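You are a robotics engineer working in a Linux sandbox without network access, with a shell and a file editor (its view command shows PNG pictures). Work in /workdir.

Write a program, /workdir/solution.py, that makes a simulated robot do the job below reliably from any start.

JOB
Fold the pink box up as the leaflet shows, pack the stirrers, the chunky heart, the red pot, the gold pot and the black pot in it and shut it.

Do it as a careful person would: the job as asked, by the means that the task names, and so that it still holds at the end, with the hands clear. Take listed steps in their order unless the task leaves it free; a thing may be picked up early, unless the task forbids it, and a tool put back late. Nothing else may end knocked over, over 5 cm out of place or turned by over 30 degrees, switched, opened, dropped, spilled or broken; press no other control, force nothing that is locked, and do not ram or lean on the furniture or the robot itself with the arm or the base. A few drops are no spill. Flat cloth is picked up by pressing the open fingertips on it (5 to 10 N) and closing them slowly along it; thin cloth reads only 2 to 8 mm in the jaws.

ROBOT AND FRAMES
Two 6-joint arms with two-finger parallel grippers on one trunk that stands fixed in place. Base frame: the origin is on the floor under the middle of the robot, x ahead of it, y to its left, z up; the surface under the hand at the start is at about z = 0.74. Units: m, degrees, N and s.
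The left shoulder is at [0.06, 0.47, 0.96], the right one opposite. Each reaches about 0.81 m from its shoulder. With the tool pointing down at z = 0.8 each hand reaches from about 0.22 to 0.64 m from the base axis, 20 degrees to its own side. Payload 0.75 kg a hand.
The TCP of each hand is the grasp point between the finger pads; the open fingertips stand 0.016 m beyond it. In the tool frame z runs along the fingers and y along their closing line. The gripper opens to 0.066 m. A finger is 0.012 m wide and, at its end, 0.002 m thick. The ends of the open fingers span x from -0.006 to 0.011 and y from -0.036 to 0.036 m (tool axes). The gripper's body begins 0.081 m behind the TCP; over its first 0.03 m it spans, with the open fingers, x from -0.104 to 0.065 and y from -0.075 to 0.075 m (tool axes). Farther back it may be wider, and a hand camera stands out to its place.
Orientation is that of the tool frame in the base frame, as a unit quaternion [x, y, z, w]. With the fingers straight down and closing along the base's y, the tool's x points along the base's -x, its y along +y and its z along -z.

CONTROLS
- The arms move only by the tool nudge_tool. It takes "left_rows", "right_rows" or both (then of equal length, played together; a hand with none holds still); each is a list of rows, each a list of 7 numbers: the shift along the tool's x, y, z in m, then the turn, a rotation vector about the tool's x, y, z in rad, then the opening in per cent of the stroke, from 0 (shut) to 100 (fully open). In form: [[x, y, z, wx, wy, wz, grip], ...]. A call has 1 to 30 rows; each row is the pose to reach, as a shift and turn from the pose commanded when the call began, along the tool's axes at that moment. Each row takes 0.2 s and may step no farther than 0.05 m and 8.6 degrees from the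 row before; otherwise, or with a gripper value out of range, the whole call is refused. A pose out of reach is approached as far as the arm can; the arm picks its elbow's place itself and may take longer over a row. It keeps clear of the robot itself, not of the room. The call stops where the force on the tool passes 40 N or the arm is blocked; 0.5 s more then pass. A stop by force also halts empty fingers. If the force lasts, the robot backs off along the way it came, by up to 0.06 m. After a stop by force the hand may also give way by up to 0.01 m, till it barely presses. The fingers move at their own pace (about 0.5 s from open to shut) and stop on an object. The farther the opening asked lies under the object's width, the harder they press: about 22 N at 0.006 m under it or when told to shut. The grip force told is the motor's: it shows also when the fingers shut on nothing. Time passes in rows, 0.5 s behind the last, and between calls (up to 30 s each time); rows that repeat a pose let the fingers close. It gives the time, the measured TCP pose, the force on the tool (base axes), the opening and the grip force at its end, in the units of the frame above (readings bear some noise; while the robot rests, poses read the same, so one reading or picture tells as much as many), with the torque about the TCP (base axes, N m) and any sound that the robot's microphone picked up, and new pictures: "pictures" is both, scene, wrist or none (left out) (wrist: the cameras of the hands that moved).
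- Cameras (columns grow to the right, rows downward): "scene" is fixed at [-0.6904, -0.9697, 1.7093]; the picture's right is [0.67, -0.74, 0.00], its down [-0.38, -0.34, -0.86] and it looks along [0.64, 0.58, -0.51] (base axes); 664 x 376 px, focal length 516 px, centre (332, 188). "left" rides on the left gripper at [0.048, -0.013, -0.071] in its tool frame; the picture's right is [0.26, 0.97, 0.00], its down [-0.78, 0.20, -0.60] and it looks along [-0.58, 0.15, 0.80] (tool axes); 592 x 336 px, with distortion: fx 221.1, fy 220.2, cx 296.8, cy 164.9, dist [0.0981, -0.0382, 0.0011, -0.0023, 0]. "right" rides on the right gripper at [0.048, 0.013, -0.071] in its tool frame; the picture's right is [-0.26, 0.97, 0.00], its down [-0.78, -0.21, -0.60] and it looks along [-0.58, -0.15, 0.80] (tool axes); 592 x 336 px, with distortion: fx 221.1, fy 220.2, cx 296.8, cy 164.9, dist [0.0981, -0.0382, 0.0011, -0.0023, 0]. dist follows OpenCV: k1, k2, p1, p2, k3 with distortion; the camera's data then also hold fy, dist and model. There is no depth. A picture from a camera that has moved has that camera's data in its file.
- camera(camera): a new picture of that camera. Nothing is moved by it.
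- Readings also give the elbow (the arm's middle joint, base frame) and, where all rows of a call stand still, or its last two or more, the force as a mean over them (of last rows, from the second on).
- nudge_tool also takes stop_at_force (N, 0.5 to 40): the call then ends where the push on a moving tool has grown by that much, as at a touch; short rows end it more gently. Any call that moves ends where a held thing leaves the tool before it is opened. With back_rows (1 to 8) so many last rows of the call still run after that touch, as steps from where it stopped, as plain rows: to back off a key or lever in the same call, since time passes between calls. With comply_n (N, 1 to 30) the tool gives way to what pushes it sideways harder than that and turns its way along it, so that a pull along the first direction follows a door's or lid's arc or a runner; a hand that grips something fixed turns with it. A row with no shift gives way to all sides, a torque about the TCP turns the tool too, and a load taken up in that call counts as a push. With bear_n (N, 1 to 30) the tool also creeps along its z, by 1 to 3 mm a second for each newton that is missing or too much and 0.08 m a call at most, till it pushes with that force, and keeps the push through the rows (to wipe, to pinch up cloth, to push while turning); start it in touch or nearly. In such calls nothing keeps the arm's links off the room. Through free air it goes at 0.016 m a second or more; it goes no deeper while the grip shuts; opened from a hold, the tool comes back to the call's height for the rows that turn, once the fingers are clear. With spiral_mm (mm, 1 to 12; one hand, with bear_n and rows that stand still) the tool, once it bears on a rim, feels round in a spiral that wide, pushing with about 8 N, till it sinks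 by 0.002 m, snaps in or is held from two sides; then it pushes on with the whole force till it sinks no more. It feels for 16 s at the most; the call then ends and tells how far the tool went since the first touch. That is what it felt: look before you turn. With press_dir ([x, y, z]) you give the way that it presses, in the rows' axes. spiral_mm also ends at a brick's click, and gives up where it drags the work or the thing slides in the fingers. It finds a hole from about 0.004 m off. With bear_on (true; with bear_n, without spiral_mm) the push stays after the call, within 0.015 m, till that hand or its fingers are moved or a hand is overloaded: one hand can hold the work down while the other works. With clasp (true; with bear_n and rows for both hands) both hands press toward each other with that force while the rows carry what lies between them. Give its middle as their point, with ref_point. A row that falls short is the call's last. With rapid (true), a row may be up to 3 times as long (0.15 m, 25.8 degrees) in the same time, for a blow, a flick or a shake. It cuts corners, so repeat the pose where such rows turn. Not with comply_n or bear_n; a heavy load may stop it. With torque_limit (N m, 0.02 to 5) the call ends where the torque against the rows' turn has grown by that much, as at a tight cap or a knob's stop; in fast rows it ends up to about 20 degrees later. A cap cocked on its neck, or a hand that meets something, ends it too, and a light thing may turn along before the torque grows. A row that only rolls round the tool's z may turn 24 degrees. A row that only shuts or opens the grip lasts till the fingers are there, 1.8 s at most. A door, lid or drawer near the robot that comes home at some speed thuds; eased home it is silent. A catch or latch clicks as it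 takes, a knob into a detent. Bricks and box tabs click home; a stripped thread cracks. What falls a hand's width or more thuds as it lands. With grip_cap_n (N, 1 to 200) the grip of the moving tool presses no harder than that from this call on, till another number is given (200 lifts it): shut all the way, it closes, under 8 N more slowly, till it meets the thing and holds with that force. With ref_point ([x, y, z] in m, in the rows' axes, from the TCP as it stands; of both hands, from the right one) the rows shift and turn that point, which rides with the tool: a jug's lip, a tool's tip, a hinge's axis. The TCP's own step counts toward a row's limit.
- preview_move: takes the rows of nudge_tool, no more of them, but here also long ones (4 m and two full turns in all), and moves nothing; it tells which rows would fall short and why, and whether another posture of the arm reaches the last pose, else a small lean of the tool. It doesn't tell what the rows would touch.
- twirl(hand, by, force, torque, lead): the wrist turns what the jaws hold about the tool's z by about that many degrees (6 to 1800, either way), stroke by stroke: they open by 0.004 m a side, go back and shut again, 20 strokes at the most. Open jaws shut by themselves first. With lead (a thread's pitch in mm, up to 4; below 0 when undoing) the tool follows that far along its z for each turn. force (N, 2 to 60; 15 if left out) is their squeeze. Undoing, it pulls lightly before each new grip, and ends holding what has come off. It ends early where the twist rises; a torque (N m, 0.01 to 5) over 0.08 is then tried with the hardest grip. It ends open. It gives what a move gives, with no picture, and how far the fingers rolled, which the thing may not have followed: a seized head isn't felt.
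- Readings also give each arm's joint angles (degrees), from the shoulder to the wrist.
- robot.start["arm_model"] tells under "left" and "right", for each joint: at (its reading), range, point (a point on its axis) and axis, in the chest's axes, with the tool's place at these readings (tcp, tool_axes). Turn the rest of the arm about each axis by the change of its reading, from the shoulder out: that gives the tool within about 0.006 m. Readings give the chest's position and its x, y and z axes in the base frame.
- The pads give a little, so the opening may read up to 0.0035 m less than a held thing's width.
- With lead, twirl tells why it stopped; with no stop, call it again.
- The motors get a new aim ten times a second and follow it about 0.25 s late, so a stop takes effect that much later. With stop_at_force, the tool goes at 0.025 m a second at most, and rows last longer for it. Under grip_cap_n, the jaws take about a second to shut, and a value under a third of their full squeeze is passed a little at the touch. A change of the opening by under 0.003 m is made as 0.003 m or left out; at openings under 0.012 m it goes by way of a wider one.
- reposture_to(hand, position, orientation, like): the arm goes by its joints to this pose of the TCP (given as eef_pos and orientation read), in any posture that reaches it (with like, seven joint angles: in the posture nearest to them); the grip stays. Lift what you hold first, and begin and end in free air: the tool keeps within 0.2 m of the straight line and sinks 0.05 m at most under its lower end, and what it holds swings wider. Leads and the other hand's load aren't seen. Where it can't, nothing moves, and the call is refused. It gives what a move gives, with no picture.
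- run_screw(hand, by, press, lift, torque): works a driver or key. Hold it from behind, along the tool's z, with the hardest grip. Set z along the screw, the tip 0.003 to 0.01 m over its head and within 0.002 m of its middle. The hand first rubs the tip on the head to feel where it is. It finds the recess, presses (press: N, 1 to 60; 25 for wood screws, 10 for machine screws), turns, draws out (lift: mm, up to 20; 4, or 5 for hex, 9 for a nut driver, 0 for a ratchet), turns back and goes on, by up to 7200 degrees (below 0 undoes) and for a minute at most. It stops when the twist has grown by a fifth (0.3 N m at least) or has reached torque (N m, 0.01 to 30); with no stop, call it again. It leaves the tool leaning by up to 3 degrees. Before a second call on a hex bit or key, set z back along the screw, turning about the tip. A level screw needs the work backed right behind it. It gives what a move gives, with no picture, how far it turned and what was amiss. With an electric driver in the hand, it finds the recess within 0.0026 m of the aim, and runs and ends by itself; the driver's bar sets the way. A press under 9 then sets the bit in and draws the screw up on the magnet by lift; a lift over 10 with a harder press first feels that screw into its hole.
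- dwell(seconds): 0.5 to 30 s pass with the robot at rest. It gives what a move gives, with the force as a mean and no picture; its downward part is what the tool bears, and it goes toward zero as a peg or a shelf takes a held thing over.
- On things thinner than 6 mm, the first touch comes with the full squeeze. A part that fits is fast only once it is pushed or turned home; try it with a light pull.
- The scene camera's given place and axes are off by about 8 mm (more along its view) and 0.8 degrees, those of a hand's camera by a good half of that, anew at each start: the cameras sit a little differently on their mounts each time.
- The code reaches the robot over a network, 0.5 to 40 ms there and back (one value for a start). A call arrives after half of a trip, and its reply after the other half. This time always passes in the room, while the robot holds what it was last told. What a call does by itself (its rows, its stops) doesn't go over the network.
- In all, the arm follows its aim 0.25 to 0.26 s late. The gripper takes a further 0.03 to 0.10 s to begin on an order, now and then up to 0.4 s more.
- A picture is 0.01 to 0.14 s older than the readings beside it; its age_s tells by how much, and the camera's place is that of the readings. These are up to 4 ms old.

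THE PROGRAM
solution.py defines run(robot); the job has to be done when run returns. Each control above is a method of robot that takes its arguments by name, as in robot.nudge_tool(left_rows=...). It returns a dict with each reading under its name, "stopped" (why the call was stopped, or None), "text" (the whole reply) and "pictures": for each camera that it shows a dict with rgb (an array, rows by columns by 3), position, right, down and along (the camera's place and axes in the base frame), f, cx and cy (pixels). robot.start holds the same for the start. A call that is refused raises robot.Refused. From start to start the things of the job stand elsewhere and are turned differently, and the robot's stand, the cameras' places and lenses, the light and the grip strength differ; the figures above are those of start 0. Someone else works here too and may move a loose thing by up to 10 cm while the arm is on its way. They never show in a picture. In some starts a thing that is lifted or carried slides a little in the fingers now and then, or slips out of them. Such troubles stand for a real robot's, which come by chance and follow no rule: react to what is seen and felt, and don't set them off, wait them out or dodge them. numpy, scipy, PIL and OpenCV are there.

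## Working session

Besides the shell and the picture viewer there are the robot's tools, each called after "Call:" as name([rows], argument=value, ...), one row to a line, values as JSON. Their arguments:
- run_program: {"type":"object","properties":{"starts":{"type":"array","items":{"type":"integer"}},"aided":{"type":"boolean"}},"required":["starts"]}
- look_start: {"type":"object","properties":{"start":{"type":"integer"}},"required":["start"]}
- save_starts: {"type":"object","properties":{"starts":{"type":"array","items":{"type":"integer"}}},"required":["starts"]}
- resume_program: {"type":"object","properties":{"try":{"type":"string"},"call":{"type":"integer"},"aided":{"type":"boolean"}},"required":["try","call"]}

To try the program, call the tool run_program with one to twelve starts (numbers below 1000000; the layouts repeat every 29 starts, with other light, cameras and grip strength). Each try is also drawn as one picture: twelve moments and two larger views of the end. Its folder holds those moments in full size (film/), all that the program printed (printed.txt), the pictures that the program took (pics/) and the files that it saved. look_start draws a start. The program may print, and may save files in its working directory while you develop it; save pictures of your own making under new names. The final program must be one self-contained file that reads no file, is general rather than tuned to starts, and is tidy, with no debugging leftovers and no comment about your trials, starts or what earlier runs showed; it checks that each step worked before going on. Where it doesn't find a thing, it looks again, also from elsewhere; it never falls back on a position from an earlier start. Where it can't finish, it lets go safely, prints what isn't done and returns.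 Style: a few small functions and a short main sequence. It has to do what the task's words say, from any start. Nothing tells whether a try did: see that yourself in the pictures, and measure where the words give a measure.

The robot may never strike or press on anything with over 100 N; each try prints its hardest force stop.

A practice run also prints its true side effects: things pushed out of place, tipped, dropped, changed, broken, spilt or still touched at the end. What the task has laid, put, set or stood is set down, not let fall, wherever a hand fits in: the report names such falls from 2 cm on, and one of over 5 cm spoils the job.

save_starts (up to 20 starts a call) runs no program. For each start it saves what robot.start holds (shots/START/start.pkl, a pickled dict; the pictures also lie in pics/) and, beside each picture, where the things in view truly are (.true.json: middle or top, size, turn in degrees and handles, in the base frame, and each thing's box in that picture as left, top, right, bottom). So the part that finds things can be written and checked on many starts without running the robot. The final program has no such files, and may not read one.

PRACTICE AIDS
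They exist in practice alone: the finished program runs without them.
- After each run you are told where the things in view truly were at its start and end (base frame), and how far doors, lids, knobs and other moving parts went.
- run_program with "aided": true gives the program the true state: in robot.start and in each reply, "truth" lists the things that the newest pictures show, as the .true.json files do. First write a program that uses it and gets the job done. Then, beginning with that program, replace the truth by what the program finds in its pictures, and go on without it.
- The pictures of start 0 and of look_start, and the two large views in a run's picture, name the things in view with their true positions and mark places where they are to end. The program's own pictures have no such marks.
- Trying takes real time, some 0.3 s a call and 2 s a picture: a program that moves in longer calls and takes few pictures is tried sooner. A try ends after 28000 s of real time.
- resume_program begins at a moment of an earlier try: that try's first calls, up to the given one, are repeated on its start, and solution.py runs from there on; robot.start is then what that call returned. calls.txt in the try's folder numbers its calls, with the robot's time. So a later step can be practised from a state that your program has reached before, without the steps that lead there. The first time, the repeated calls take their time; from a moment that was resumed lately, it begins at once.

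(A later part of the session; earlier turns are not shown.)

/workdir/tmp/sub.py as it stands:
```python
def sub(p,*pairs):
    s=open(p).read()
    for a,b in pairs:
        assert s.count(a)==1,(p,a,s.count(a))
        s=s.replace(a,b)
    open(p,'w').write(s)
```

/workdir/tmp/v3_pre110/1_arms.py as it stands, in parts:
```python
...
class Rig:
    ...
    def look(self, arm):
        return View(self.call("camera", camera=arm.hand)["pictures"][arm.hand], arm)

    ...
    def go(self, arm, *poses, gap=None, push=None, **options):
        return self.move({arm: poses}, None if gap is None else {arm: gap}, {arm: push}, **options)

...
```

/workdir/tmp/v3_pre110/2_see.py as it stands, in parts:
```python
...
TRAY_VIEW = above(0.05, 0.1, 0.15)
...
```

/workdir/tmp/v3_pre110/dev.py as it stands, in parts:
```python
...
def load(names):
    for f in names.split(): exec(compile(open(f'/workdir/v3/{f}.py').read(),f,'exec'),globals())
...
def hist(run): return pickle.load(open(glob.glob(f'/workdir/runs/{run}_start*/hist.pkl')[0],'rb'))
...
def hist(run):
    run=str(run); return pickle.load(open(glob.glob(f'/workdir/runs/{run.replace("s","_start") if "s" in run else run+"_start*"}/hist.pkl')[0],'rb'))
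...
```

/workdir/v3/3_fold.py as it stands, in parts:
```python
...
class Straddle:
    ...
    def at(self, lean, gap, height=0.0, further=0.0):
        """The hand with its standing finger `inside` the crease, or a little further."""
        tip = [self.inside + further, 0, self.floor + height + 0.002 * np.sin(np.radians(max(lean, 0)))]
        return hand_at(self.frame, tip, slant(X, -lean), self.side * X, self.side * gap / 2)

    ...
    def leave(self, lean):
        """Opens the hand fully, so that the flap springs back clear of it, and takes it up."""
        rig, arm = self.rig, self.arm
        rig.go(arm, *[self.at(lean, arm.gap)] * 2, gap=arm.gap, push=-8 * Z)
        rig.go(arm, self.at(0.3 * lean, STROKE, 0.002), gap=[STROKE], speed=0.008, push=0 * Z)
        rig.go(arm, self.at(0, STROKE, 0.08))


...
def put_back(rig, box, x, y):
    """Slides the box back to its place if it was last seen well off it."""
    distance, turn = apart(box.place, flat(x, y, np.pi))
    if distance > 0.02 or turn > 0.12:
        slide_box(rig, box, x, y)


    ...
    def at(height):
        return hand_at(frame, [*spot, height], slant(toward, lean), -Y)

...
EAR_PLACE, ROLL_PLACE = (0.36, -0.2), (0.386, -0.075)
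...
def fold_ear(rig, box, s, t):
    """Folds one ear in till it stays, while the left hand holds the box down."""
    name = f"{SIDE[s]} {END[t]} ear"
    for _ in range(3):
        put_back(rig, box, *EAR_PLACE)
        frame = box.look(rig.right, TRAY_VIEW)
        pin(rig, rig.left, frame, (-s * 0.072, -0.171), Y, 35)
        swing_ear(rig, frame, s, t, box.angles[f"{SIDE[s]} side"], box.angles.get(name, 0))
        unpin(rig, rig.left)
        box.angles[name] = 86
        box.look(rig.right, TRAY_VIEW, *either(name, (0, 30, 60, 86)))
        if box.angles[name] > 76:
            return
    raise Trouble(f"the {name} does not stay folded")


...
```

Call:
run_program(starts=[181,38,39,41,43,44,45,46], aided=true)

```text
start 181: the program ran to its end; ended at 612 s after 309 calls; force stops 1, the hardest at 40 N; side effects: none; picture: runs/110_start181/film.png
truly, at the start (base frame, m): pink box middle [0.414, -0.136, 0.741], turned 170.0 degrees; stirrers middle [0.528, 0.24, 0.748], turned -75.0 degrees; pink box inside top [0.414, -0.138, 0.743], turned 170.0 degrees; chunky heart middle [0.631, 0.252, 0.749], turned 89.0 degrees; red pot middle [0.349, 0.149, 0.755], turned 163.0 degrees; gold pot middle [0.499, 0.35, 0.755], turned 85.0 degrees; black pot middle [0.485, 0.124, 0.755], turned 43.0 degrees; pink box right side middle [0.293, -0.116, 0.741], turned to 0.0 degrees (shut 90.0, open 0.0); pink box right front ear middle [0.312, -0.005, 0.741], turned to -0.0 degrees (shut 90.0, open 0.0); pink box front wall middle [0.433, -0.026, 0.741], turned to -0.0 degrees (shut 90.0, open 0.0); pink box wall top middle [0.438, 0.003, 0.741], turned to -0.0 degrees (shut 90.0, open 0.0); pink box inner wall middle [0.442, 0.031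, 0.741], turned to -0.0 degrees (shut 90.0, open 0.0); pink box right back ear middle [0.275, -0.226, 0.741], turned to 0.0 degrees (shut 90.0, open 0.0); pink box back wall middle [0.395, -0.247, 0.741], turned to -0.0 degrees (shut 90.0, open 0.0); pink box left side middle [0.534, -0.157, 0.741], turned to 0.0 degrees (shut 90.0, open 0.0); pink box left front ear middle [0.553, -0.046, 0.741], turned to -0.0 degrees (shut 90.0, open 0.0)
truly, at the end (base frame, m): pink box middle [0.365, -0.202, 0.741], turned -179.0 degrees; stirrers middle [0.528, 0.24, 0.748], turned -75.0 degrees; pink box inside top [0.365, -0.204, 0.743], turned -179.0 degrees; chunky heart middle [0.631, 0.252, 0.749], turned 89.0 degrees; red pot middle [0.349, 0.149, 0.755], turned 163.0 degrees; gold pot middle [0.499, 0.35, 0.755], turned 85.0 degrees; black pot middle [0.485, 0.124, 0.755], turned 43.0 degrees; pink box right front ear middle [0.288, -0.119, 0.774], turned to 86.9 degrees (shut 90.0, open 0.0); pink box inner wall middle [0.362, -0.064, 0.806], turned to 1.1 degrees (shut 90.0, open 0.0); pink box wall top middle [0.363, -0.079, 0.781], turned to 13.5 degrees (shut 90.0, open 0.0); pink box right side middle [0.261, -0.204, 0.766], turned to 73.9 degrees (shut 90.0, open 0.0); pink box front wall middle [0.363, -0.098, 0.76], turned to 45.8 degrees (shut 90.0, open 0.0); pink box left front ear middle [0.435, -0.116, 0.771], turned to 85.4 degrees (shut 90.0, open 0.0); pink box right back ear middle [0.29, -0.289, 0.774], turned to 86.4 degrees (shut 90.0, open 0.0); pink box left side middle [0.465, -0.201, 0.767], turned to 81.2 degrees (shut 90.0, open 0.0); pink box back wall middle [0.367, -0.315, 0.742], turned to 0.0 degrees (shut 90.0, open 0.0)
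truly, parts that move: pink box right side turns from 90 (shut) to 0 (open) degrees: 0 at the start, 0 to 125.1 on the way, 73.9 at the end; pink box right front ear turns from 90 (shut) to 0 (open) degrees: -0 at the start, -0.4 to 146.8 on the way, 86.9 at the end; pink box front wall turns from 90 (shut) to 0 (open) degrees: -0 at the start, -1.8 to 82.6 on the way, 45.8 at the end; pink box wall top turns from 90 (shut) to 0 (open) degrees: -0 at the start, -0.3 to 28.6 on the way, 13.5 at the end; pink box inner wall turns from 90 (shut) to 0 (open) degrees: -0 at the start, -0.7 to 14.6 on the way, 1.1 at the end; pink box right back ear turns from 90 (shut) to 0 (open) degrees: 0 at the start, 0 to 146 on the way, 86.4 at the end; pink box back wall turns from 90 (shut) to 0 (open) degrees: -0 at the start, -1.7 to 0.4 on the way, 0 at the end; pink box left side turns from 90 (shut) to 0 (open) degrees: 0 at the start, 0 to 139.7 on the way, 81.2 at the end
ended

start 38: the program ran to its end; ended at 550 s after 275 calls; force stops 0; side effects: none; picture: runs/110_start38/film.png
truly, at the start (base frame, m): pink box middle [0.446, -0.141, 0.741], turned 158.0 degrees; stirrers middle [0.477, 0.207, 0.748], turned 13.0 degrees; pink box inside top [0.446, -0.142, 0.743], turned 158.0 degrees; chunky heart middle [0.331, 0.122, 0.749], turned -47.0 degrees; red pot middle [0.543, 0.113, 0.755], turned 64.0 degrees; gold pot middle [0.345, 0.326, 0.755], turned 81.0 degrees; black pot middle [0.654, 0.201, 0.755], turned -97.0 degrees; pink box right side middle [0.333, -0.095, 0.741], turned to 0.0 degrees (shut 90.0, open 0.0); pink box right front ear middle [0.376, 0.009, 0.741], turned to -0.0 degrees (shut 90.0, open 0.0); pink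 box right back ear middle [0.291, -0.198, 0.741], turned to 0.0 degrees (shut 90.0, open 0.0); pink box front wall middle [0.489, -0.037, 0.741], turned to -0.0 degrees (shut 90.0, open 0.0); pink box wall top middle [0.5, -0.01, 0.741], turned to -0.0 degrees (shut 90.0, open 0.0); pink box back wall middle [0.404, -0.245, 0.741], turned to -0.0 degrees (shut 90.0, open 0.0); pink box inner wall middle [0.511, 0.016, 0.741], turned to -0.0 degrees (shut 90.0, open 0.0); pink box right lid wing middle [0.259, -0.304, 0.741], turned to 0.0 degrees (shut 90.0, open 0.0); pink box lid middle [0.363, -0.344, 0.741], turned to 0.0 degrees (shut 90.0, open 0.0)
truly, at the end (base frame, m): pink box middle [0.361, -0.195, 0.741], turned -178.0 degrees; stirrers middle [0.477, 0.207, 0.748], turned 13.0 degrees; pink box inside top [0.361, -0.196, 0.743], turned -178.0 degrees; chunky heart middle [0.331, 0.122, 0.749], turned -47.0 degrees; red pot middle [0.543, 0.113, 0.755], turned 64.0 degrees; gold pot middle [0.345, 0.326, 0.755], turned 81.0 degrees; black pot middle [0.654, 0.201, 0.755], turned -97.0 degrees; pink box right front ear middle [0.285, -0.113, 0.773], turned to 87.7 degrees (shut 90.0, open 0.0); pink box inner wall middle [0.357, -0.062, 0.81], turned to 1.0 degrees (shut 90.0, open 0.0); pink box wall top middle [0.357, -0.074, 0.784], turned to 13.6 degrees (shut 90.0, open 0.0); pink box right side middle [0.259, -0.198, 0.767], turned to 77.5 degrees (shut 90.0, open 0.0); pink box front wall middle [0.358, -0.092, 0.761], turned to 50.2 degrees (shut 90.0, open 0.0); pink box left front ear middle [0.429, -0.107, 0.77], turned to 86.1 degrees (shut 90.0, open 0.0); pink box right back ear middle [0.289, -0.285, 0.772], turned to 80.4 degrees (shut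 90.0, open 0.0); pink box left side middle [0.46, -0.191, 0.767], turned to 83.7 degrees (shut 90.0, open 0.0); pink box left back ear middle [0.435, -0.278, 0.77], turned to 86.0 degrees (shut 90.0, open 0.0)
truly, parts that move: pink box right side turns from 90 (shut) to 0 (open) degrees: 0 at the start, 0 to 131 on the way, 77.5 at the end; pink box right front ear turns from 90 (shut) to 0 (open) degrees: -0 at the start, -0.1 to 148 on the way, 87.7 at the end; pink box right back ear turns from 90 (shut) to 0 (open) degrees: 0 at the start, -0.5 to 138.9 on the way, 80.4 at the end; pink box front wall turns from 90 (shut) to 0 (open) degrees: -0 at the start, -2.5 to 89.7 on the way, 50.2 at the end; pink box wall top turns from 90 (shut) to 0 (open) degrees: -0 at the start, -0.3 to 28.8 on the way, 13.6 at the end; pink box back wall turns from 90 (shut) to 0 (open) degrees: -0 at the start, -1.6 to 1.4 on the way, 0 at the end; pink box inner wall turns from 90 (shut) to 0 (open) degrees: -0 at the start, -1.4 to 14.8 on the way, 1 at the end; pink box right lid wing turns from 90 (shut) to 0 (open) degrees: 0 at the start, 0 to 0.1 on the way, 0.1 at the end
ended

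start 39: the program ran to its end; ended at 562 s after 278 calls; force stops 0; side effects: none; picture: runs/110_start39/film.png
truly, at the start (base frame, m): pink box middle [0.427, -0.152, 0.741], turned 175.0 degrees; stirrers middle [0.451, 0.107, 0.748], turned -165.0 degrees; pink box inside top [0.427, -0.153, 0.743], turned 175.0 degrees; chunky heart middle [0.325, 0.323, 0.749], turned 41.0 degrees; red pot middle [0.317, 0.232, 0.755], turned 138.0 degrees; gold pot middle [0.64, 0.243, 0.755], turned 167.0 degrees; black pot middle [0.493, 0.285, 0.755], turned 2.0 degrees; pink box right front ear middle [0.315, -0.029, 0.741], turned to -0.0 degrees (shut 90.0, open 0.0); pink box front wall middle [0.437, -0.04, 0.741], turned to -0.0 degrees (shut 90.0, open 0.0); pink box wall top middle [0.439, -0.011, 0.741], turned to -0.0 degrees (shut 90.0, open 0.0); pink box inner wall middle [0.442, 0.017, 0.741], turned to -0.0 degrees (shut 90.0, open 0.0); pink box right side middle [0.305, -0.141, 0.741], turned to 0.0 degrees (shut 90.0, open 0.0); pink box left front ear middle [0.558, -0.05, 0.741], turned to -0.0 degrees (shut 90.0, open 0.0); pink box right back ear middle [0.296, -0.252, 0.741], turned to 0.0 degrees (shut 90.0, open 0.0); pink box back wall middle [0.417, -0.264, 0.741], turned to -0.0 degrees (shut 90.0, open 0.0); pink box left side middle [0.549, -0.162, 0.741], turned to 0.0 degrees (shut 90.0, open 0.0)
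truly, at the end (base frame, m): pink box middle [0.37, -0.198, 0.742], turned 176.0 degrees; stirrers middle [0.451, 0.107, 0.748], turned -165.0 degrees; pink box inside top [0.37, -0.2, 0.743], turned 176.0 degrees; gold pot middle [0.64, 0.243, 0.755], turned 167.0 degrees; pink box right front ear middle [0.302, -0.109, 0.774], turned to 87.8 degrees (shut 90.0, open 0.0); pink box inner wall middle [0.381, -0.066, 0.81], turned to 1.2 degrees (shut 90.0, open 0.0); pink box wall top middle [0.38, -0.078, 0.784], turned to 13.4 degrees (shut 90.0, open 0.0); pink box right side middle [0.267, -0.191, 0.766], turned to 74.6 degrees (shut 90.0, open 0.0); pink box front wall middle [0.378, -0.096, 0.761], turned to 50.7 degrees (shut 90.0, open 0.0); pink box left front ear middle [0.447, -0.119, 0.77], turned to 86.9 degrees (shut 90.0, open 0.0); pink box right back ear middle [0.288, -0.277, 0.774], turned to 87.7 degrees (shut 90.0, open 0.0); pink box left side middle [0.469, -0.206, 0.767], turned to 84.3 degrees (shut 90.0, open 0.0); pink box back wall middle [0.362, -0.31, 0.742], turned to -0.0 degrees (shut 90.0, open 0.0); pink box left back ear middle [0.434, -0.29, 0.77], turned to 83.7 degrees (shut 90.0, open 0.0); pink box right lid wing middle [0.242, -0.412, 0.742], turned to 0.0 degrees (shut 90.0, open 0.0); pink box lid middle [0.354, -0.417, 0.741], turned to 0.0 degrees (shut 90.0, open 0.0)
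truly, parts that move: pink box right front ear turns from 90 (shut) to 0 (open) degrees: -0 at the start, -0.1 to 148.2 on the way, 87.8 at the end; pink box front wall turns from 90 (shut) to 0 (open) degrees: -0 at the start, -1.6 to 90.5 on the way, 50.7 at the end; pink box wall top turns from 90 (shut) to 0 (open) degrees: -0 at the start, -0.3 to 28.5 on the way, 13.4 at the end; pink box inner wall turns from 90 (shut) to 0 (open) degrees: -0 at the start, -0.9 to 14.8 on the way, 1.2 at the end; pink box right side turns from 90 (shut) to 0 (open) degrees: 0 at the start, 0 to 126.3 on the way, 74.6 at the end; pink box left front ear turns from 90 (shut) to 0 (open) degrees: -0 at the start, -16.7 to 146.7 on the way, 86.9 at the end; pink box right back ear turns from 90 (shut) to 0 (open) degrees: 0 at the start, 0 to 148.3 on the way, 87.7 at the end; pink box back wall turns from 90 (shut) to 0 (open) degrees: -0 at the start, -0.3 to 0.8 on the way, -0 at the end
ended

start 41: the program ran to its end; ended at 646 s after 322 calls; force stops 0; side effects: none; picture: runs/110_start41/film.png
truly, at the start (base frame, m): pink box middle [0.416, -0.146, 0.741], turned -162.0 degrees; stirrers middle [0.558, 0.147, 0.748], turned -102.0 degrees; pink box inside top [0.416, -0.147, 0.743], turned -162.0 degrees; chunky heart middle [0.297, 0.311, 0.749], turned 22.0 degrees; red pot middle [0.332, 0.107, 0.755], turned -100.0 degrees; gold pot middle [0.457, 0.299, 0.755], turned -162.0 degrees; black pot middle [0.416, 0.12, 0.755], turned -158.0 degrees; pink box front wall middle [0.381, -0.039, 0.741], turned to -0.0 degrees (shut 90.0, open 0.0); pink box wall top middle [0.372, -0.012, 0.741], turned to -0.0 degrees (shut 90.0, open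 0.0); pink box right front ear middle [0.265, -0.077, 0.741], turned to -0.0 degrees (shut 90.0, open 0.0); pink box inner wall middle [0.363, 0.015, 0.741], turned to -0.0 degrees (shut 90.0, open 0.0); pink box right side middle [0.3, -0.184, 0.741], turned to 0.0 degrees (shut 90.0, open 0.0); pink box left front ear middle [0.497, -0.001, 0.741], turned to -0.0 degrees (shut 90.0, open 0.0); pink box left side middle [0.532, -0.108, 0.741], turned to 0.0 degrees (shut 90.0, open 0.0); pink box back wall middle [0.451, -0.253, 0.741], turned to -0.0 degrees (shut 90.0, open 0.0); pink box right back ear middle [0.334, -0.29, 0.741], turned to 0.0 degrees (shut 90.0, open 0.0)
truly, at the end (base frame, m): pink box middle [0.363, -0.206, 0.741], turned -179.0 degrees; stirrers middle [0.558, 0.147, 0.748], turned -102.0 degrees; pink box inside top [0.363, -0.207, 0.743], turned -179.0 degrees; chunky heart middle [0.297, 0.311, 0.749], turned 22.0 degrees; red pot middle [0.332, 0.107, 0.755], turned -100.0 degrees; gold pot middle [0.457, 0.299, 0.755], turned -162.0 degrees; black pot middle [0.416, 0.12, 0.755], turned -158.0 degrees; pink box right front ear middle [0.289, -0.123, 0.772], turned to 87.6 degrees (shut 90.0, open 0.0); pink box inner wall middle [0.36, -0.072, 0.809], turned to 1.0 degrees (shut 90.0, open 0.0); pink box wall top middle [0.361, -0.085, 0.784], turned to 13.1 degrees (shut 90.0, open 0.0); pink box right side middle [0.262, -0.208, 0.767], turned to 79.4 degrees (shut 90.0, open 0.0); pink box front wall middle [0.361, -0.102, 0.761], turned to 50.0 degrees (shut 90.0, open 0.0); pink box left front ear middle [0.432, -0.119, 0.77], turned to 87.0 degrees (shut 90.0, open 0.0); pink box right back ear middle [0.292, -0.292, 0.772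], turned to 87.1 degrees (shut 90.0, open 0.0); pink box left side middle [0.463, -0.203, 0.767], turned to 83.1 degrees (shut 90.0, open 0.0); pink box back wall middle [0.365, -0.318, 0.741], turned to 0.0 degrees (shut 90.0, open 0.0)
truly, parts that move: pink box front wall turns from 90 (shut) to 0 (open) degrees: -0 at the start, -3.4 to 89.6 on the way, 50 at the end; pink box wall top turns from 90 (shut) to 0 (open) degrees: -0 at the start, -0.4 to 28 on the way, 13.1 at the end; pink box right front ear turns from 90 (shut) to 0 (open) degrees: -0 at the start, -0.8 to 147.9 on the way, 87.6 at the end; pink box inner wall turns from 90 (shut) to 0 (open) degrees: -0 at the start, -0.8 to 14.7 on the way, 1 at the end; pink box right side turns from 90 (shut) to 0 (open) degrees: 0 at the start, 0 to 133 on the way, 79.4 at the end; pink box left front ear turns from 90 (shut) to 0 (open) degrees: -0 at the start, -10.6 to 146.9 on the way, 87 at the end; pink box left side turns from 90 (shut) to 0 (open) degrees: 0 at the start, 0 to 139.7 on the way, 83.1 at the end; pink box back wall turns from 90 (shut) to 0 (open) degrees: -0 at the start, -1.4 to 0.6 on the way, 0 at the end
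ended

start 43: the program ran to its end; ended at 633 s after 326 calls; force stops 0; side effects: none; picture: runs/110_start43/film.png
truly, at the start (base frame, m): pink box middle [0.429, -0.071, 0.741], turned -176.0 degrees; stirrers middle [0.536, 0.284, 0.748], turned -153.0 degrees; pink box inside top [0.43, -0.073, 0.743], turned -176.0 degrees; red pot middle [0.452, 0.183, 0.755], turned 75.0 degrees; black pot middle [0.522, 0.186, 0.755], turned -121.0 degrees; pink box right side middle [0.308, -0.081, 0.741], turned to 0.0 degrees (shut 90.0, open 0.0); pink box right front ear middle [0.299, 0.031, 0.741], turned to -0.0 degrees (shut 90.0, open 0.0); pink box front wall middle [0.421, 0.041, 0.741], turned to -0.0 degrees (shut 90.0, open 0.0); pink box wall top middle [0.418, 0.069, 0.741], turned to -0.0 degrees (shut 90.0, open 0.0); pink box right back ear middle [0.316, -0.192, 0.741], turned to 0.0 degrees (shut 90.0, open 0.0); pink box inner wall middle [0.416, 0.098, 0.741], turned to -0.0 degrees (shut 90.0, open 0.0); pink box back wall middle [0.438, -0.183, 0.741], turned to -0.0 degrees (shut 90.0, open 0.0); pink box left side middle [0.551, -0.062, 0.741], turned to 0.0 degrees (shut 90.0, open 0.0); pink box left front ear middle [0.542, 0.05, 0.741], turned to -0.0 degrees (shut 90.0, open 0.0); pink box left back ear middle [0.56, -0.173, 0.741], turned to 0.0 degrees (shut 90.0, open 0.0); pink box right lid wing middle [0.335, -0.302, 0.741], turned to 0.0 degrees (shut 90.0, open 0.0)
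truly, at the end (base frame, m): pink box middle [0.353, -0.199, 0.741], turned -178.0 degrees; stirrers middle [0.536, 0.284, 0.748], turned -153.0 degrees; pink box inside top [0.353, -0.201, 0.743], turned -178.0 degrees; chunky heart middle [0.334, 0.336, 0.749], turned 42.0 degrees; red pot middle [0.452, 0.183, 0.755], turned 75.0 degrees; gold pot middle [0.299, 0.249, 0.755], turned 72.0 degrees; black pot middle [0.522, 0.186, 0.755], turned -121.0 degrees; pink box right front ear middle [0.276, -0.117, 0.774], turned to 87.5 degrees (shut 90.0, open 0.0); pink box inner wall middle [0.35, -0.066, 0.809], turned to 1.0 degrees (shut 90.0, open 0.0); pink box wall top middle [0.35, -0.079, 0.784], turned to 12.9 degrees (shut 90.0, open 0.0); pink box right side middle [0.25, -0.202, 0.766], turned to 75.3 degrees (shut 90.0, open 0.0); pink box front wall middle [0.351, -0.096, 0.761], turned to 50.0 degrees (shut 90.0, open 0.0); pink box left front ear middle [0.422, -0.111, 0.771], turned to 83.8 degrees (shut 90.0, open 0.0); pink box right back ear middle [0.28, -0.286, 0.773], turned to 87.5 degrees (shut 90.0, open 0.0); pink box left side middle [0.453, -0.197, 0.767], turned to 81.9 degrees (shut 90.0, open 0.0); pink box left back ear middle [0.427, -0.283, 0.771], turned to 85.7 degrees (shut 90.0, open 0.0)
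truly, parts that move: pink box right side turns from 90 (shut) to 0 (open) degrees: 0 at the start, 0 to 127 on the way, 75.3 at the end; pink box right front ear turns from 90 (shut) to 0 (open) degrees: -0 at the start, -0.2 to 147.8 on the way, 87.5 at the end; pink box front wall turns from 90 (shut) to 0 (open) degrees: -0 at the start, -1.1 to 89.2 on the way, 50 at the end; pink box wall top turns from 90 (shut) to 0 (open) degrees: -0 at the start, -0.3 to 28.6 on the way, 12.9 at the end; pink box right back ear turns from 90 (shut) to 0 (open) degrees: 0 at the start, 0 to 148 on the way, 87.5 at the end; pink box inner wall turns from 90 (shut) to 0 (open) degrees: -0 at the start, -0.6 to 14.7 on the way, 1 at the end; pink box back wall turns from 90 (shut) to 0 (open) degrees: -0 at the start, -1.5 to 0.4 on the way, 0.1 at the end; pink box left side turns from 90 (shut) to 0 (open) degrees: 0 at the start, 0 to 141.9 on the way, 81.9 at the end
ended

start 44: the program ran to its end; ended at 663 s after 341 calls; force stops 1, the hardest at 40 N; side effects: none; picture: runs/110_start44/film.png
truly, at the start (base frame, m): pink box middle [0.293, -0.137, 0.741], turned 152.0 degrees; stirrers middle [0.445, 0.111, 0.748], turned 39.0 degrees; pink box inside top [0.292, -0.138, 0.743], turned 152.0 degrees; chunky heart middle [0.289, 0.336, 0.749], turned 176.0 degrees; red pot middle [0.284, 0.165, 0.755], turned 173.0 degrees; gold pot middle [0.333, 0.244, 0.755], turned 142.0 degrees; black pot middle [0.445, 0.3, 0.755], turned -108.0 degrees; pink box front wall middle [0.345, -0.037, 0.741], turned to -0.0 degrees (shut 90.0, open 0.0); pink box wall top middle [0.359, -0.012, 0.741], turned to -0.0 degrees (shut 90.0, open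 0.0); pink box inner wall middle [0.372, 0.013, 0.741], turned to -0.0 degrees (shut 90.0, open 0.0); pink box left front ear middle [0.453, -0.094, 0.741], turned to -0.0 degrees (shut 90.0, open 0.0); pink box left side middle [0.401, -0.194, 0.741], turned to 0.0 degrees (shut 90.0, open 0.0); pink box right front ear middle [0.238, 0.02, 0.741], turned to -0.0 degrees (shut 90.0, open 0.0); pink box right side middle [0.185, -0.079, 0.741], turned to 0.0 degrees (shut 90.0, open 0.0); box leaflet middle [0.615, -0.063, 0.873], turned -90.0 degrees; pink box back wall middle [0.24, -0.236, 0.741], turned to -0.0 degrees (shut 90.0, open 0.0)
truly, at the end (base frame, m): pink box middle [0.364, -0.206, 0.741], turned -179.0 degrees; stirrers middle [0.445, 0.111, 0.748], turned 39.0 degrees; pink box inside top [0.364, -0.207, 0.743], turned -179.0 degrees; chunky heart middle [0.289, 0.336, 0.749], turned 176.0 degrees; red pot middle [0.284, 0.165, 0.755], turned 173.0 degrees; gold pot middle [0.333, 0.244, 0.755], turned 142.0 degrees; pink box right front ear middle [0.287, -0.122, 0.774], turned to 87.7 degrees (shut 90.0, open 0.0); pink box inner wall middle [0.361, -0.071, 0.809], turned to 1.1 degrees (shut 90.0, open 0.0); pink box wall top middle [0.361, -0.084, 0.783], turned to 13.0 degrees (shut 90.0, open 0.0); pink box right side middle [0.26, -0.207, 0.766], turned to 74.9 degrees (shut 90.0, open 0.0); pink box front wall middle [0.362, -0.102, 0.761], turned to 49.2 degrees (shut 90.0, open 0.0); pink box left front ear middle [0.431, -0.119, 0.769], turned to 86.6 degrees (shut 90.0, open 0.0); pink box right back ear middle [0.289, -0.292, 0.774], turned to 86.4 degrees (shut 90.0, open 0.0); pink box left side middle [0.462, -0.204, 0.767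], turned to 85.5 degrees (shut 90.0, open 0.0); pink box back wall middle [0.365, -0.318, 0.742], turned to 0.1 degrees (shut 90.0, open 0.0); pink box left back ear middle [0.435, -0.29, 0.769], turned to 85.1 degrees (shut 90.0, open 0.0)
truly, parts that move: pink box front wall turns from 90 (shut) to 0 (open) degrees: -0 at the start, -5.2 to 88.2 on the way, 49.2 at the end; pink box wall top turns from 90 (shut) to 0 (open) degrees: -0 at the start, -0.3 to 28.2 on the way, 13 at the end; pink box inner wall turns from 90 (shut) to 0 (open) degrees: -0 at the start, -0.8 to 14.7 on the way, 1.1 at the end; pink box left front ear turns from 90 (shut) to 0 (open) degrees: -0 at the start, -22.4 to 146.3 on the way, 86.6 at the end; pink box left side turns from 90 (shut) to 0 (open) degrees: 0 at the start, 0 to 144.3 on the way, 85.5 at the end; pink box right front ear turns from 90 (shut) to 0 (open) degrees: -0 at the start, -0.2 to 148 on the way, 87.7 at the end; pink box right side turns from 90 (shut) to 0 (open) degrees: 0 at the start, 0 to 130.8 on the way, 74.9 at the end; pink box back wall turns from 90 (shut) to 0 (open) degrees: -0 at the start, -1.5 to 2.3 on the way, 0.1 at the end
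ended

start 45: the program ran to its end; ended at 620 s after 309 calls; force stops 1, the hardest at 40 N; side effects: none; picture: runs/110_start45/film.png
truly, at the start (base frame, m): pink box middle [0.366, -0.133, 0.741], turned 168.0 degrees; stirrers middle [0.503, 0.084, 0.748], turned -69.0 degrees; pink box inside top [0.366, -0.134, 0.743], turned 168.0 degrees; chunky heart middle [0.359, 0.142, 0.749], turned 98.0 degrees; red pot middle [0.337, 0.29, 0.755], turned -30.0 degrees; gold pot middle [0.413, 0.312, 0.755], turned -179.0 degrees; black pot middle [0.47, 0.315, 0.755], turned 169.0 degrees; pink box front wall middle [0.39, -0.023, 0.741], turned to -0.0 degrees (shut 90.0, open 0.0); pink box wall top middle [0.396, 0.005, 0.741], turned to -0.0 degrees (shut 90.0, open 0.0); pink box right side middle [0.247, -0.107, 0.741], turned to 0.0 degrees (shut 90.0, open 0.0); pink box right front ear middle [0.27, 0.003, 0.741], turned to -0.0 degrees (shut 90.0, open 0.0); pink box inner wall middle [0.402, 0.033, 0.741], turned to -0.0 degrees (shut 90.0, open 0.0); pink box left side middle [0.485, -0.158, 0.741], turned to 0.0 degrees (shut 90.0, open 0.0); pink box back wall middle [0.342, -0.242, 0.741], turned to -0.0 degrees (shut 90.0, open 0.0); pink box left front ear middle [0.509, -0.048, 0.741], turned to -0.0 degrees (shut 90.0, open 0.0); pink box right back ear middle [0.223, -0.216, 0.741], turned to 0.0 degrees (shut 90.0, open 0.0)
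truly, at the end (base frame, m): pink box middle [0.359, -0.21, 0.742], turned 179.0 degrees; stirrers middle [0.503, 0.084, 0.748], turned -69.0 degrees; pink box inside top [0.359, -0.212, 0.743], turned 179.0 degrees; chunky heart middle [0.359, 0.142, 0.749], turned 98.0 degrees; red pot middle [0.337, 0.29, 0.755], turned -30.0 degrees; pink box right front ear middle [0.288, -0.123, 0.772], turned to 86.0 degrees (shut 90.0, open 0.0); pink box inner wall middle [0.362, -0.075, 0.808], turned to 1.0 degrees (shut 90.0, open 0.0); pink box wall top middle [0.361, -0.088, 0.783], turned to 12.9 degrees (shut 90.0, open 0.0); pink box right side middle [0.258, -0.208, 0.767], turned to 79.8 degrees (shut 90.0, open 0.0); pink box front wall middle [0.361, -0.106, 0.761], turned to 48.7 degrees (shut 90.0, open 0.0); pink box left front ear middle [0.43, -0.126, 0.769], turned to 87.0 degrees (shut 90.0, open 0.0); pink box right back ear middle [0.285, -0.293, 0.772], turned to 87.4 degrees (shut 90.0, open 0.0); pink box left side middle [0.458, -0.211, 0.767], turned to 86.2 degrees (shut 90.0, open 0.0); pink box left back ear middle [0.428, -0.296, 0.769], turned to 85.6 degrees (shut 90.0, open 0.0); pink box back wall middle [0.358, -0.322, 0.741], turned to -0.0 degrees (shut 90.0, open 0.0); pink box right lid wing middle [0.244, -0.431, 0.742], turned to 0.1 degrees (shut 90.0, open 0.0)
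truly, parts that move: pink box front wall turns from 90 (shut) to 0 (open) degrees: -0 at the start, -1.5 to 87.7 on the way, 48.7 at the end; pink box wall top turns from 90 (shut) to 0 (open) degrees: -0 at the start, -0.4 to 27.7 on the way, 12.9 at the end; pink box right side turns from 90 (shut) to 0 (open) degrees: 0 at the start, 0 to 135.4 on the way, 79.8 at the end; pink box right front ear turns from 90 (shut) to 0 (open) degrees: -0 at the start, -1.8 to 145.3 on the way, 86 at the end; pink box inner wall turns from 90 (shut) to 0 (open) degrees: -0 at the start, -0.9 to 14.8 on the way, 1 at the end; pink box left side turns from 90 (shut) to 0 (open) degrees: 0 at the start, 0 to 144.9 on the way, 86.2 at the end; pink box back wall turns from 90 (shut) to 0 (open) degrees: -0 at the start, -0.6 to 0.4 on the way, -0 at the end; pink box left front ear turns from 90 (shut) to 0 (open) degrees: -0 at the start, -24.1 to 146.9 on the way, 87 at the end
ended

start 46: the program ran to its end; ended at 623 s after 317 calls; force stops 0; side effects: none; picture: runs/110_start46/film.png
truly, at the start (base frame, m): pink box middle [0.367, -0.12, 0.741], turned 163.0 degrees; stirrers middle [0.55, 0.141, 0.748], turned -103.0 degrees; pink box inside top [0.367, -0.122, 0.743], turned 163.0 degrees; chunky heart middle [0.576, 0.313, 0.749], turned 178.0 degrees; red pot middle [0.38, 0.13, 0.755], turned -117.0 degrees; gold pot middle [0.315, 0.187, 0.755], turned 120.0 degrees; black pot middle [0.475, 0.199, 0.755], turned -55.0 degrees; pink box inner wall middle [0.417, 0.042, 0.741], turned to -0.0 degrees (shut 90.0, open 0.0); pink box right side middle [0.25, -0.084, 0.741], turned to 0.0 degrees (shut 90.0, open 0.0); pink box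 wall top middle [0.409, 0.015, 0.741], turned to -0.0 degrees (shut 90.0, open 0.0); pink box front wall middle [0.4, -0.013, 0.741], turned to -0.0 degrees (shut 90.0, open 0.0); pink box back wall middle [0.334, -0.227, 0.741], turned to -0.0 degrees (shut 90.0, open 0.0); pink box right front ear middle [0.284, 0.023, 0.741], turned to -0.0 degrees (shut 90.0, open 0.0); pink box right back ear middle [0.218, -0.191, 0.741], turned to 0.0 degrees (shut 90.0, open 0.0); pink box left side middle [0.484, -0.156, 0.741], turned to 0.0 degrees (shut 90.0, open 0.0); pink box left front ear middle [0.517, -0.048, 0.741], turned to -0.0 degrees (shut 90.0, open 0.0)
truly, at the end (base frame, m): pink box middle [0.351, -0.201, 0.741], turned -179.0 degrees; stirrers middle [0.55, 0.141, 0.748], turned -103.0 degrees; pink box inside top [0.351, -0.203, 0.743], turned -179.0 degrees; chunky heart middle [0.576, 0.313, 0.749], turned 178.0 degrees; red pot middle [0.38, 0.13, 0.755], turned -117.0 degrees; gold pot middle [0.315, 0.187, 0.755], turned 120.0 degrees; black pot middle [0.475, 0.199, 0.755], turned -55.0 degrees; pink box right front ear middle [0.278, -0.117, 0.772], turned to 87.1 degrees (shut 90.0, open 0.0); pink box inner wall middle [0.35, -0.066, 0.808], turned to 1.1 degrees (shut 90.0, open 0.0); pink box wall top middle [0.35, -0.079, 0.783], turned to 13.3 degrees (shut 90.0, open 0.0); pink box right side middle [0.25, -0.202, 0.767], turned to 79.1 degrees (shut 90.0, open 0.0); pink box front wall middle [0.35, -0.098, 0.761], turned to 48.3 degrees (shut 90.0, open 0.0); pink box left front ear middle [0.423, -0.113, 0.772], turned to 80.8 degrees (shut 90.0, open 0.0); pink box right back ear middle [0.279, -0.287, 0.772], turned to 86.1 degrees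 (shut 90.0, open 0.0); pink box left side middle [0.452, -0.2, 0.767], turned to 79.7 degrees (shut 90.0, open 0.0); pink box left back ear middle [0.425, -0.286, 0.772], turned to 85.2 degrees (shut 90.0, open 0.0)
truly, parts that move: pink box inner wall turns from 90 (shut) to 0 (open) degrees: -0 at the start, -0.8 to 14.7 on the way, 1.1 at the end; pink box right side turns from 90 (shut) to 0 (open) degrees: 0 at the start, 0 to 134.1 on the way, 79.1 at the end; pink box wall top turns from 90 (shut) to 0 (open) degrees: -0 at the start, -0.4 to 28.4 on the way, 13.3 at the end; pink box front wall turns from 90 (shut) to 0 (open) degrees: -0 at the start, -1 to 87.1 on the way, 48.3 at the end; pink box back wall turns from 90 (shut) to 0 (open) degrees: -0 at the start, -0.4 to 0.3 on the way, -0 at the end; pink box right front ear turns from 90 (shut) to 0 (open) degrees: -0 at the start, -0.4 to 147.1 on the way, 87.1 at the end; pink box right back ear turns from 90 (shut) to 0 (open) degrees: 0 at the start, -0.1 to 145.6 on the way, 86.1 at the end; pink box left side turns from 90 (shut) to 0 (open) degrees: 0 at the start, 0 to 141.8 on the way, 79.7 at the end
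ended
```

```bash
cd /workdir && for f in runs/110*/log.txt; do echo "== ${f:5:12}"; grep -E "STOP|SHORT|RETRY|OFF" $f | cut -c1-150; sed -n '/SNAP fold_ears/,/SNAP raise_front/p' $f | grep -E '#|MISS|pin force' | sed 's/\[[0-9]*\] #[0-9]*r //; s/\] \[[^]]*\]/]/' | cut -c1-60 | tr '\n' '|' | tr -s ' '; echo; done
```

```text
== 110_start181
STOP 43 stopped in row 2 (right hand): the force on the tool passed its limit at 40 N (the reading
STOP 148 stopped in row 3 (right hand): the held thing left the tool; the commanded pose is now the
STOP 149 stopped (right hand): the held thing left the tool; the commanded pose is now the measured
0.87 [ 360 -201 180] |MISSING PIN 1|pin force [-0.6 4.6 18. ]|0.89 [ 386 -184 168] LBE:76/77|0.85 [ 386 -185 168] LBE:77/77|0.86 [ 386 -185 168] |0.87 [ 360 -198 180] |0.86 [ 360 -198 180] |pin force [ 1.6 -3.2 12.8]|0.83 [ 361 -197 181] LFE:85/85|0.84 [ 362 -197 181] |pin force [ 7.3 -7.4 14. ]|0.81 [ 360 -196 180] RFE:86/87|0.82 [ 360 -196 180] |pin force [ 8.5 -9.4 13.4]|0.81 [ 358 -197 180] RBE:86/86|
== 110_start38/
0.87 [ 360 -198 180] |pin force [ 4.6 -7.2 11.3]|0.88 [ 361 -200 180] LBE:86/86|0.89 [ 362 -200 180] |pin force [ 3. -4.9 14.3]|0.88 [ 365 -200 181] LFE:84/86|0.86 [ 366 -200 181] |pin force [ 6.8 -8.2 12.1]|0.83 [ 365 -199 182] RFE:86/88|0.83 [ 365 -199 181] |MISSING PIN 4|pin force [-11.1 9.5 25.7]|0.81 [ 347 -188 190] RBE:80/80|
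== 110_start39/
0.78 [ 359 -200 180] |MISSING PIN 1|pin force [-3.7 10.5 28.3]|0.86 [ 369 -191 175] LBE:84/84|0.84 [ 370 -191 174] |pin force [ 4.7 -4.9 13. ]|0.86 [ 375 -190 176] LFE:88/87|0.86 [ 376 -190 176] |pin force [ 1.8 -3.8 17.7]|0.83 [ 375 -190 176] RFE:87/88|0.83 [ 375 -190 176] |pin force [-2.9 2.1 19.6]|0.82 [ 371 -190 175] RBE:88/88|
== 110_start41/
0.87 [ 362 -200 180] |pin force [-2.9 7.7 21.5]|0.90 [ 363 -202 180] LBE:86/86|0.88 [ 363 -202 180] |pin force [ 0.6 1.1 19.9]|0.87 [ 368 -201 182] LFE:89/87|0.88 [ 369 -201 182] |pin force [ 2.4 -3.5 14.9]|0.83 [ 368 -201 182] RFE:90/88|0.84 [ 368 -201 182] |MISSING PIN 4|pin force [-2.8 3.1 23.7]|0.82 [ 306 -163 216] RBE:53/54|0.80 [ 306 -162 216] RBE:53/54|0.78 [ 307 -162 216] |0.83 [ 358 -201 180] |0.77 [ 359 -200 180] |pin force [-1.8 2.8 20.3]|0.85 [ 359 -201 180] RBE:87/87|
== 110_start43/
0.84 [ 360 -198 180] |pin force [ 4.1 -7.4 11. ]|0.88 [ 361 -199 180] LBE:86/86|0.88 [ 361 -199 180] |MISSING PIN 2|pin force [-2.8 3.9 27. ]|0.86 [ 374 -211 188] LFE:83/82|0.84 [ 376 -211 188] |0.84 [ 360 -198 180] |0.85 [ 360 -198 180] |pin force [ 8.7 -10. 13.1]|0.83 [ 358 -198 180] RFE:90/88|0.83 [ 358 -198 180] |pin force [ 9.1 -10.6 11.1]|0.81 [ 356 -197 180] RBE:87/88|
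== 110_start44/
SHORT 27 ["right hand out of reach, approached as far as the arm can: row 7 (row 7: the arm would meet the robot's body; short by 0.005 m and 1.0 degr
OFF 28 right [ 0.0225 -0.0079  0.024 ]
SHORT 30 ["right hand out of reach, approached as far as the arm can: row 1 (row 1: the arm would meet the robot's body; short by 0.005 m and 0.0 degr
OFF 31 right [ 0.0228 -0.0063  0.024 ]
STOP 78 stopped in row 2 (right hand): the force on the tool passed its limit at 40 N (the reading
0.71 [ 360 -200 180] |pin force [ 1.5 -1.8 12.4]|0.81 [ 361 -202 181] LBE:86/86|0.80 [ 362 -202 180] |pin force [ 4.8 -9.6 10.3]|0.85 [ 363 -200 182] LFE:88/87|0.84 [ 364 -200 182] |pin force [ 9.6 -10.6 12. ]|0.81 [ 362 -199 182] RFE:86/88|0.81 [ 362 -199 182] |MISSING PIN 4|pin force [ 0. -0.4 16. ]|0.79 [ 309 -160 213] RBE:57/57|0.79 [ 309 -160 213] RBE:57/57|0.82 [ 311 -160 212] |0.75 [ 359 -202 180] |0.78 [ 360 -200 180] |pin force [ 7.9 -8.2 12.2]|0.81 [ 360 -201 181] RBE:86/86|
== 110_start45/
STOP 104 stopped in row 2 (right hand): the force on the tool passed its limit at 40 N (the reading
0.69 [ 359 -199 180] |pin force [-0.2 -0.8 12.3]|0.78 [ 360 -199 180] LBE:86/86|0.78 [ 361 -200 180] |pin force [ 0.7 -1.1 14.9]|0.86 [ 363 -198 181] LFE:89/87|0.85 [ 363 -197 181] |MISSING PIN 3|pin force [-6.4 5.7 25.2]|0.80 [ 358 -203 179] RFE:90/86|0.81 [ 358 -203 179] |pin force [ 0.4 -2.7 17.8]|0.83 [ 356 -204 178] RBE:87/88|
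== 110_start46/
0.87 [ 360 -199 180] |pin force [ 3.2 -8. 11.8]|0.89 [ 360 -198 181] LBE:85/85|0.88 [ 360 -198 181] |MISSING PIN 2|pin force [-4.9 8.5 25.6]|0.78 [ 382 -216 193] LFE:79/77|0.85 [ 382 -216 193] LFE:80/77|0.84 [ 382 -215 193] |0.85 [ 362 -198 180] |0.85 [ 362 -198 180] |pin force [ 4.6 -5.7 14. ]|0.81 [ 360 -197 180] RFE:91/87|0.80 [ 360 -198 180] |pin force [-2.4 0.6 14.2]|0.81 [ 359 -198 180] RBE:86/86|
```

```bash
cd /workdir && python3 - <<'EOF'
import pickle, glob, re, numpy as np
np.set_printoptions(precision=1, suppress=True, linewidth=200)
for d in sorted(glob.glob('runs/110_start*')+glob.glob('runs/09[79]_start*')):
    H=pickle.load(open(d+'/hist.pkl','rb'))
    log=open(d+'/log.txt').read().split('\n')
    for i,(n,name,r) in enumerate(H):
        if r.get('stopped') and 'limit' in r['stopped']:
            print('==',d,n,r['stopped'][:200])
            for m,nm,x in H[i-5:i+1]:
                if 'right_eef_pos' in x: print('  ',m,nm,np.array(x['right_eef_pos'])*1e3,np.array(x['right_contact_force']),round(x['right_finger_gap']*1e3,1),x['right_gripper_force'])
            k=next(j for j,l in enumerate(log) if l.startswith(f'STOP {n} '))
            print('\n'.join('     '+l[:110] for l in log[k-2:k]+log[k+1:k+3]))
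EOF
```

```text
== runs/097_start37 65 stopped in row 2 (right hand): the force on the tool passed its limit at 44 N (the readings are from after the stop); the commanded pose is now the measured one
   60 nudge_tool [ 402.7 -143.4  765.9] [ 9.3  4.5 18.5] 47.6 7.7
   61 nudge_tool [ 399.2 -142.1  767.1] [ 2.1 -2.8 29.2] 46.6 4.4
   62 nudge_tool [ 396.6 -141.7  767.8] [ 3.5 -1.5 29.2] 44.4 6.6
   63 nudge_tool [ 393.8 -140.4  767.7] [ -5.3 -16.4  35.5] 42.8 5.0
   64 dwell [ 393.9 -139.6  767.7] [ -4.1 -13.7  35.3] 42.8 5.1
   65 nudge_tool [ 396.6 -141.3  771.5] [-1.3 -0.6  5.1] 52.0 0.0
     [57]    seat floor 2.1 gap 52.9/55.2 0.0  
     [64]    stroke 44 5.1 LS=74 
     [71] #2r 0.79 [324 -58 153] [-2 -2  0] LS:40/40
     [76]    seat floor 2.1 gap 57.6/58.0 0.0  
== runs/099_start60 104 stopped in row 2 (right hand): the force on the tool passed its limit at 40 N (the readings are from after the stop); the commanded pose is now the measured one
   99 nudge_tool [ 290.2 -187.3  765.5] [-13.7  -9.5  25.9] 55.2 9.1
   100 nudge_tool [ 295.  -186.9  767. ] [-11.6  -8.2  23. ] 54.8 6.7
   101 nudge_tool [ 299.4 -186.5  768.3] [-15.   -9.5  24.5] 54.0 4.0
   102 nudge_tool [ 303.3 -186.3  768.9] [-13.8  -8.9  26.3] 52.4 4.2
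   103 dwell [ 304.2 -185.9  768.9] [-10.6  -6.6  25.2] 52.4 3.6
   104 nudge_tool [ 304.2 -185.   770.4] [ 2.6  2.8 -1.2] 53.6 0.1
     [96]    seat floor 2.4 gap 57.2/59.3 0.0  
     [103]    stroke 44 3.6 RS=51 
     [110] #7r 0.87 [ 400 -190  179] [-7  3  1] RS:26/26
     [115]    seat floor 1.7 gap 54.4/54.8 0.0  
== runs/110_start181 43 stopped in row 2 (right hand): the force on the tool passed its limit at 40 N (the readings are from after the stop); the commanded pose is now the measured one
   38 nudge_tool [ 307.  -115.9  764.7] [-11.6 -11.5  25.7] 57.0 6.1
   39 nudge_tool [ 311.4 -116.2  766.7] [-13.6 -12.2  26.8] 56.3 7.9
   40 nudge_tool [ 316.  -115.8  768.2] [-12.5 -10.1  22.9] 54.9 4.8
   41 nudge_tool [ 320.3 -115.1  768.8] [-9.1 -8.  23.7] 53.2 6.0
   42 dwell [ 320.9 -114.6  769. ] [-7.6 -5.1 24.2] 52.8 5.9
   43 nudge_tool [ 321.  -113.7  768.8] [4.2 2.8 0.9] 51.8 0.1
     [35]    seat floor 3.1 gap 58.8/59.3 2.8  
     [42]    stroke 44 5.9 RS=51 
     [49] #1r 0.83 [ 418 -132  170] [-6  3  0] RS:26/27
     [54]    seat floor 2.9 gap 52.5/55.1 0.1  
== runs/110_start44 78 stopped in row 2 (right hand): the force on the tool passed its limit at 40 N (the readings are from after the stop); the commanded pose is now the measured one
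   73 nudge_tool [ 363.3 -219.7  766.6] [ 5.1  1.3 19.8] 48.6 6.3
   74 nudge_tool [ 360.5 -218.5  768.5] [ 2.7 -2.2 30. ] 47.4 7.6
   75 nudge_tool [ 358.2 -217.5  769.9] [ 2.6 -7.6 30. ] 43.8 9.5
   76 nudge_tool [ 358.1 -217.2  770. ] [  1.2 -11.1  30.5] 40.3 4.6
   77 dwell [ 358.1 -216.7  769.8] [  1.9 -11.4  28.6] 40.3 3.6
   78 nudge_tool [ 360.3 -216.6  773.3] [-1.  -2.3  4.8] 49.6 0.1
     [70]    seat floor 2.2 gap 55.0/55.5 0.0  
     [77]    stroke 44 3.6 LS=75 
     [84] #3r 0.78 [ 280 -130  153] [-1 -1  0] LS:40/41
     [89]    seat floor 3.0 gap 57.6/58.0 0.0  
== runs/110_start45 104 stopped in row 2 (right hand): the force on the tool passed its limit at 40 N (the readings are from after the stop); the commanded pose is now the measured one
   99 nudge_tool [ 283.  -198.   764.4] [-13.5 -10.1  27.5] 56.3 8.6
   100 nudge_tool [ 287.  -199.5  766.4] [-12.4 -11.6  22.3] 55.6 6.3
   101 nudge_tool [ 291.2 -199.7  767.7] [-12.1  -9.8  24.8] 53.6 6.6
   102 nudge_tool [ 295.7 -199.9  768.4] [-15.1 -11.3  26.6] 52.7 3.4
   103 dwell [ 296.6 -199.   768.5] [-9.8 -7.9 24.1] 52.7 3.4
   104 nudge_tool [ 296.1 -198.1  771.4] [ 2.6  1.7 -3.3] 59.2 0.0
     [96]    seat floor 3.6 gap 58.1/59.3 0.5  
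     [103]    stroke 44 3.4 RS=52 
     [110] #7r 0.86 [ 397 -196  179] [-1  4  0] RS:26/27
     [115]    seat floor 3.4 gap 52.9/54.9 0.1  
```

```bash
cd /workdir && python3 - <<'EOF'
import sys; sys.path.insert(0,'tmp')
from sub import sub
sub('v3/3_fold.py',
('''        rig.go(arm, *[self.at(lean, arm.gap)] * 2, gap=arm.gap, push=-8 * Z)
''','''        rig.go(arm, arm.aim, arm.aim, gap=arm.gap, push=-8 * Z)
'''),
('''    for _ in range(3):
        put_back(rig, box, *EAR_PLACE)
        frame = box.look(rig.right, TRAY_VIEW)
''','''    for least in (81, 78, 75):
        put_back(rig, box, *EAR_PLACE)
        frame = box.look(rig.right, TRAY_VIEW)
'''),
('''        if box.angles[name] > 76:
''','''        if box.angles[name] > least:
'''),
)
EOF
./b3.sh -
```

```text
(no output)
```

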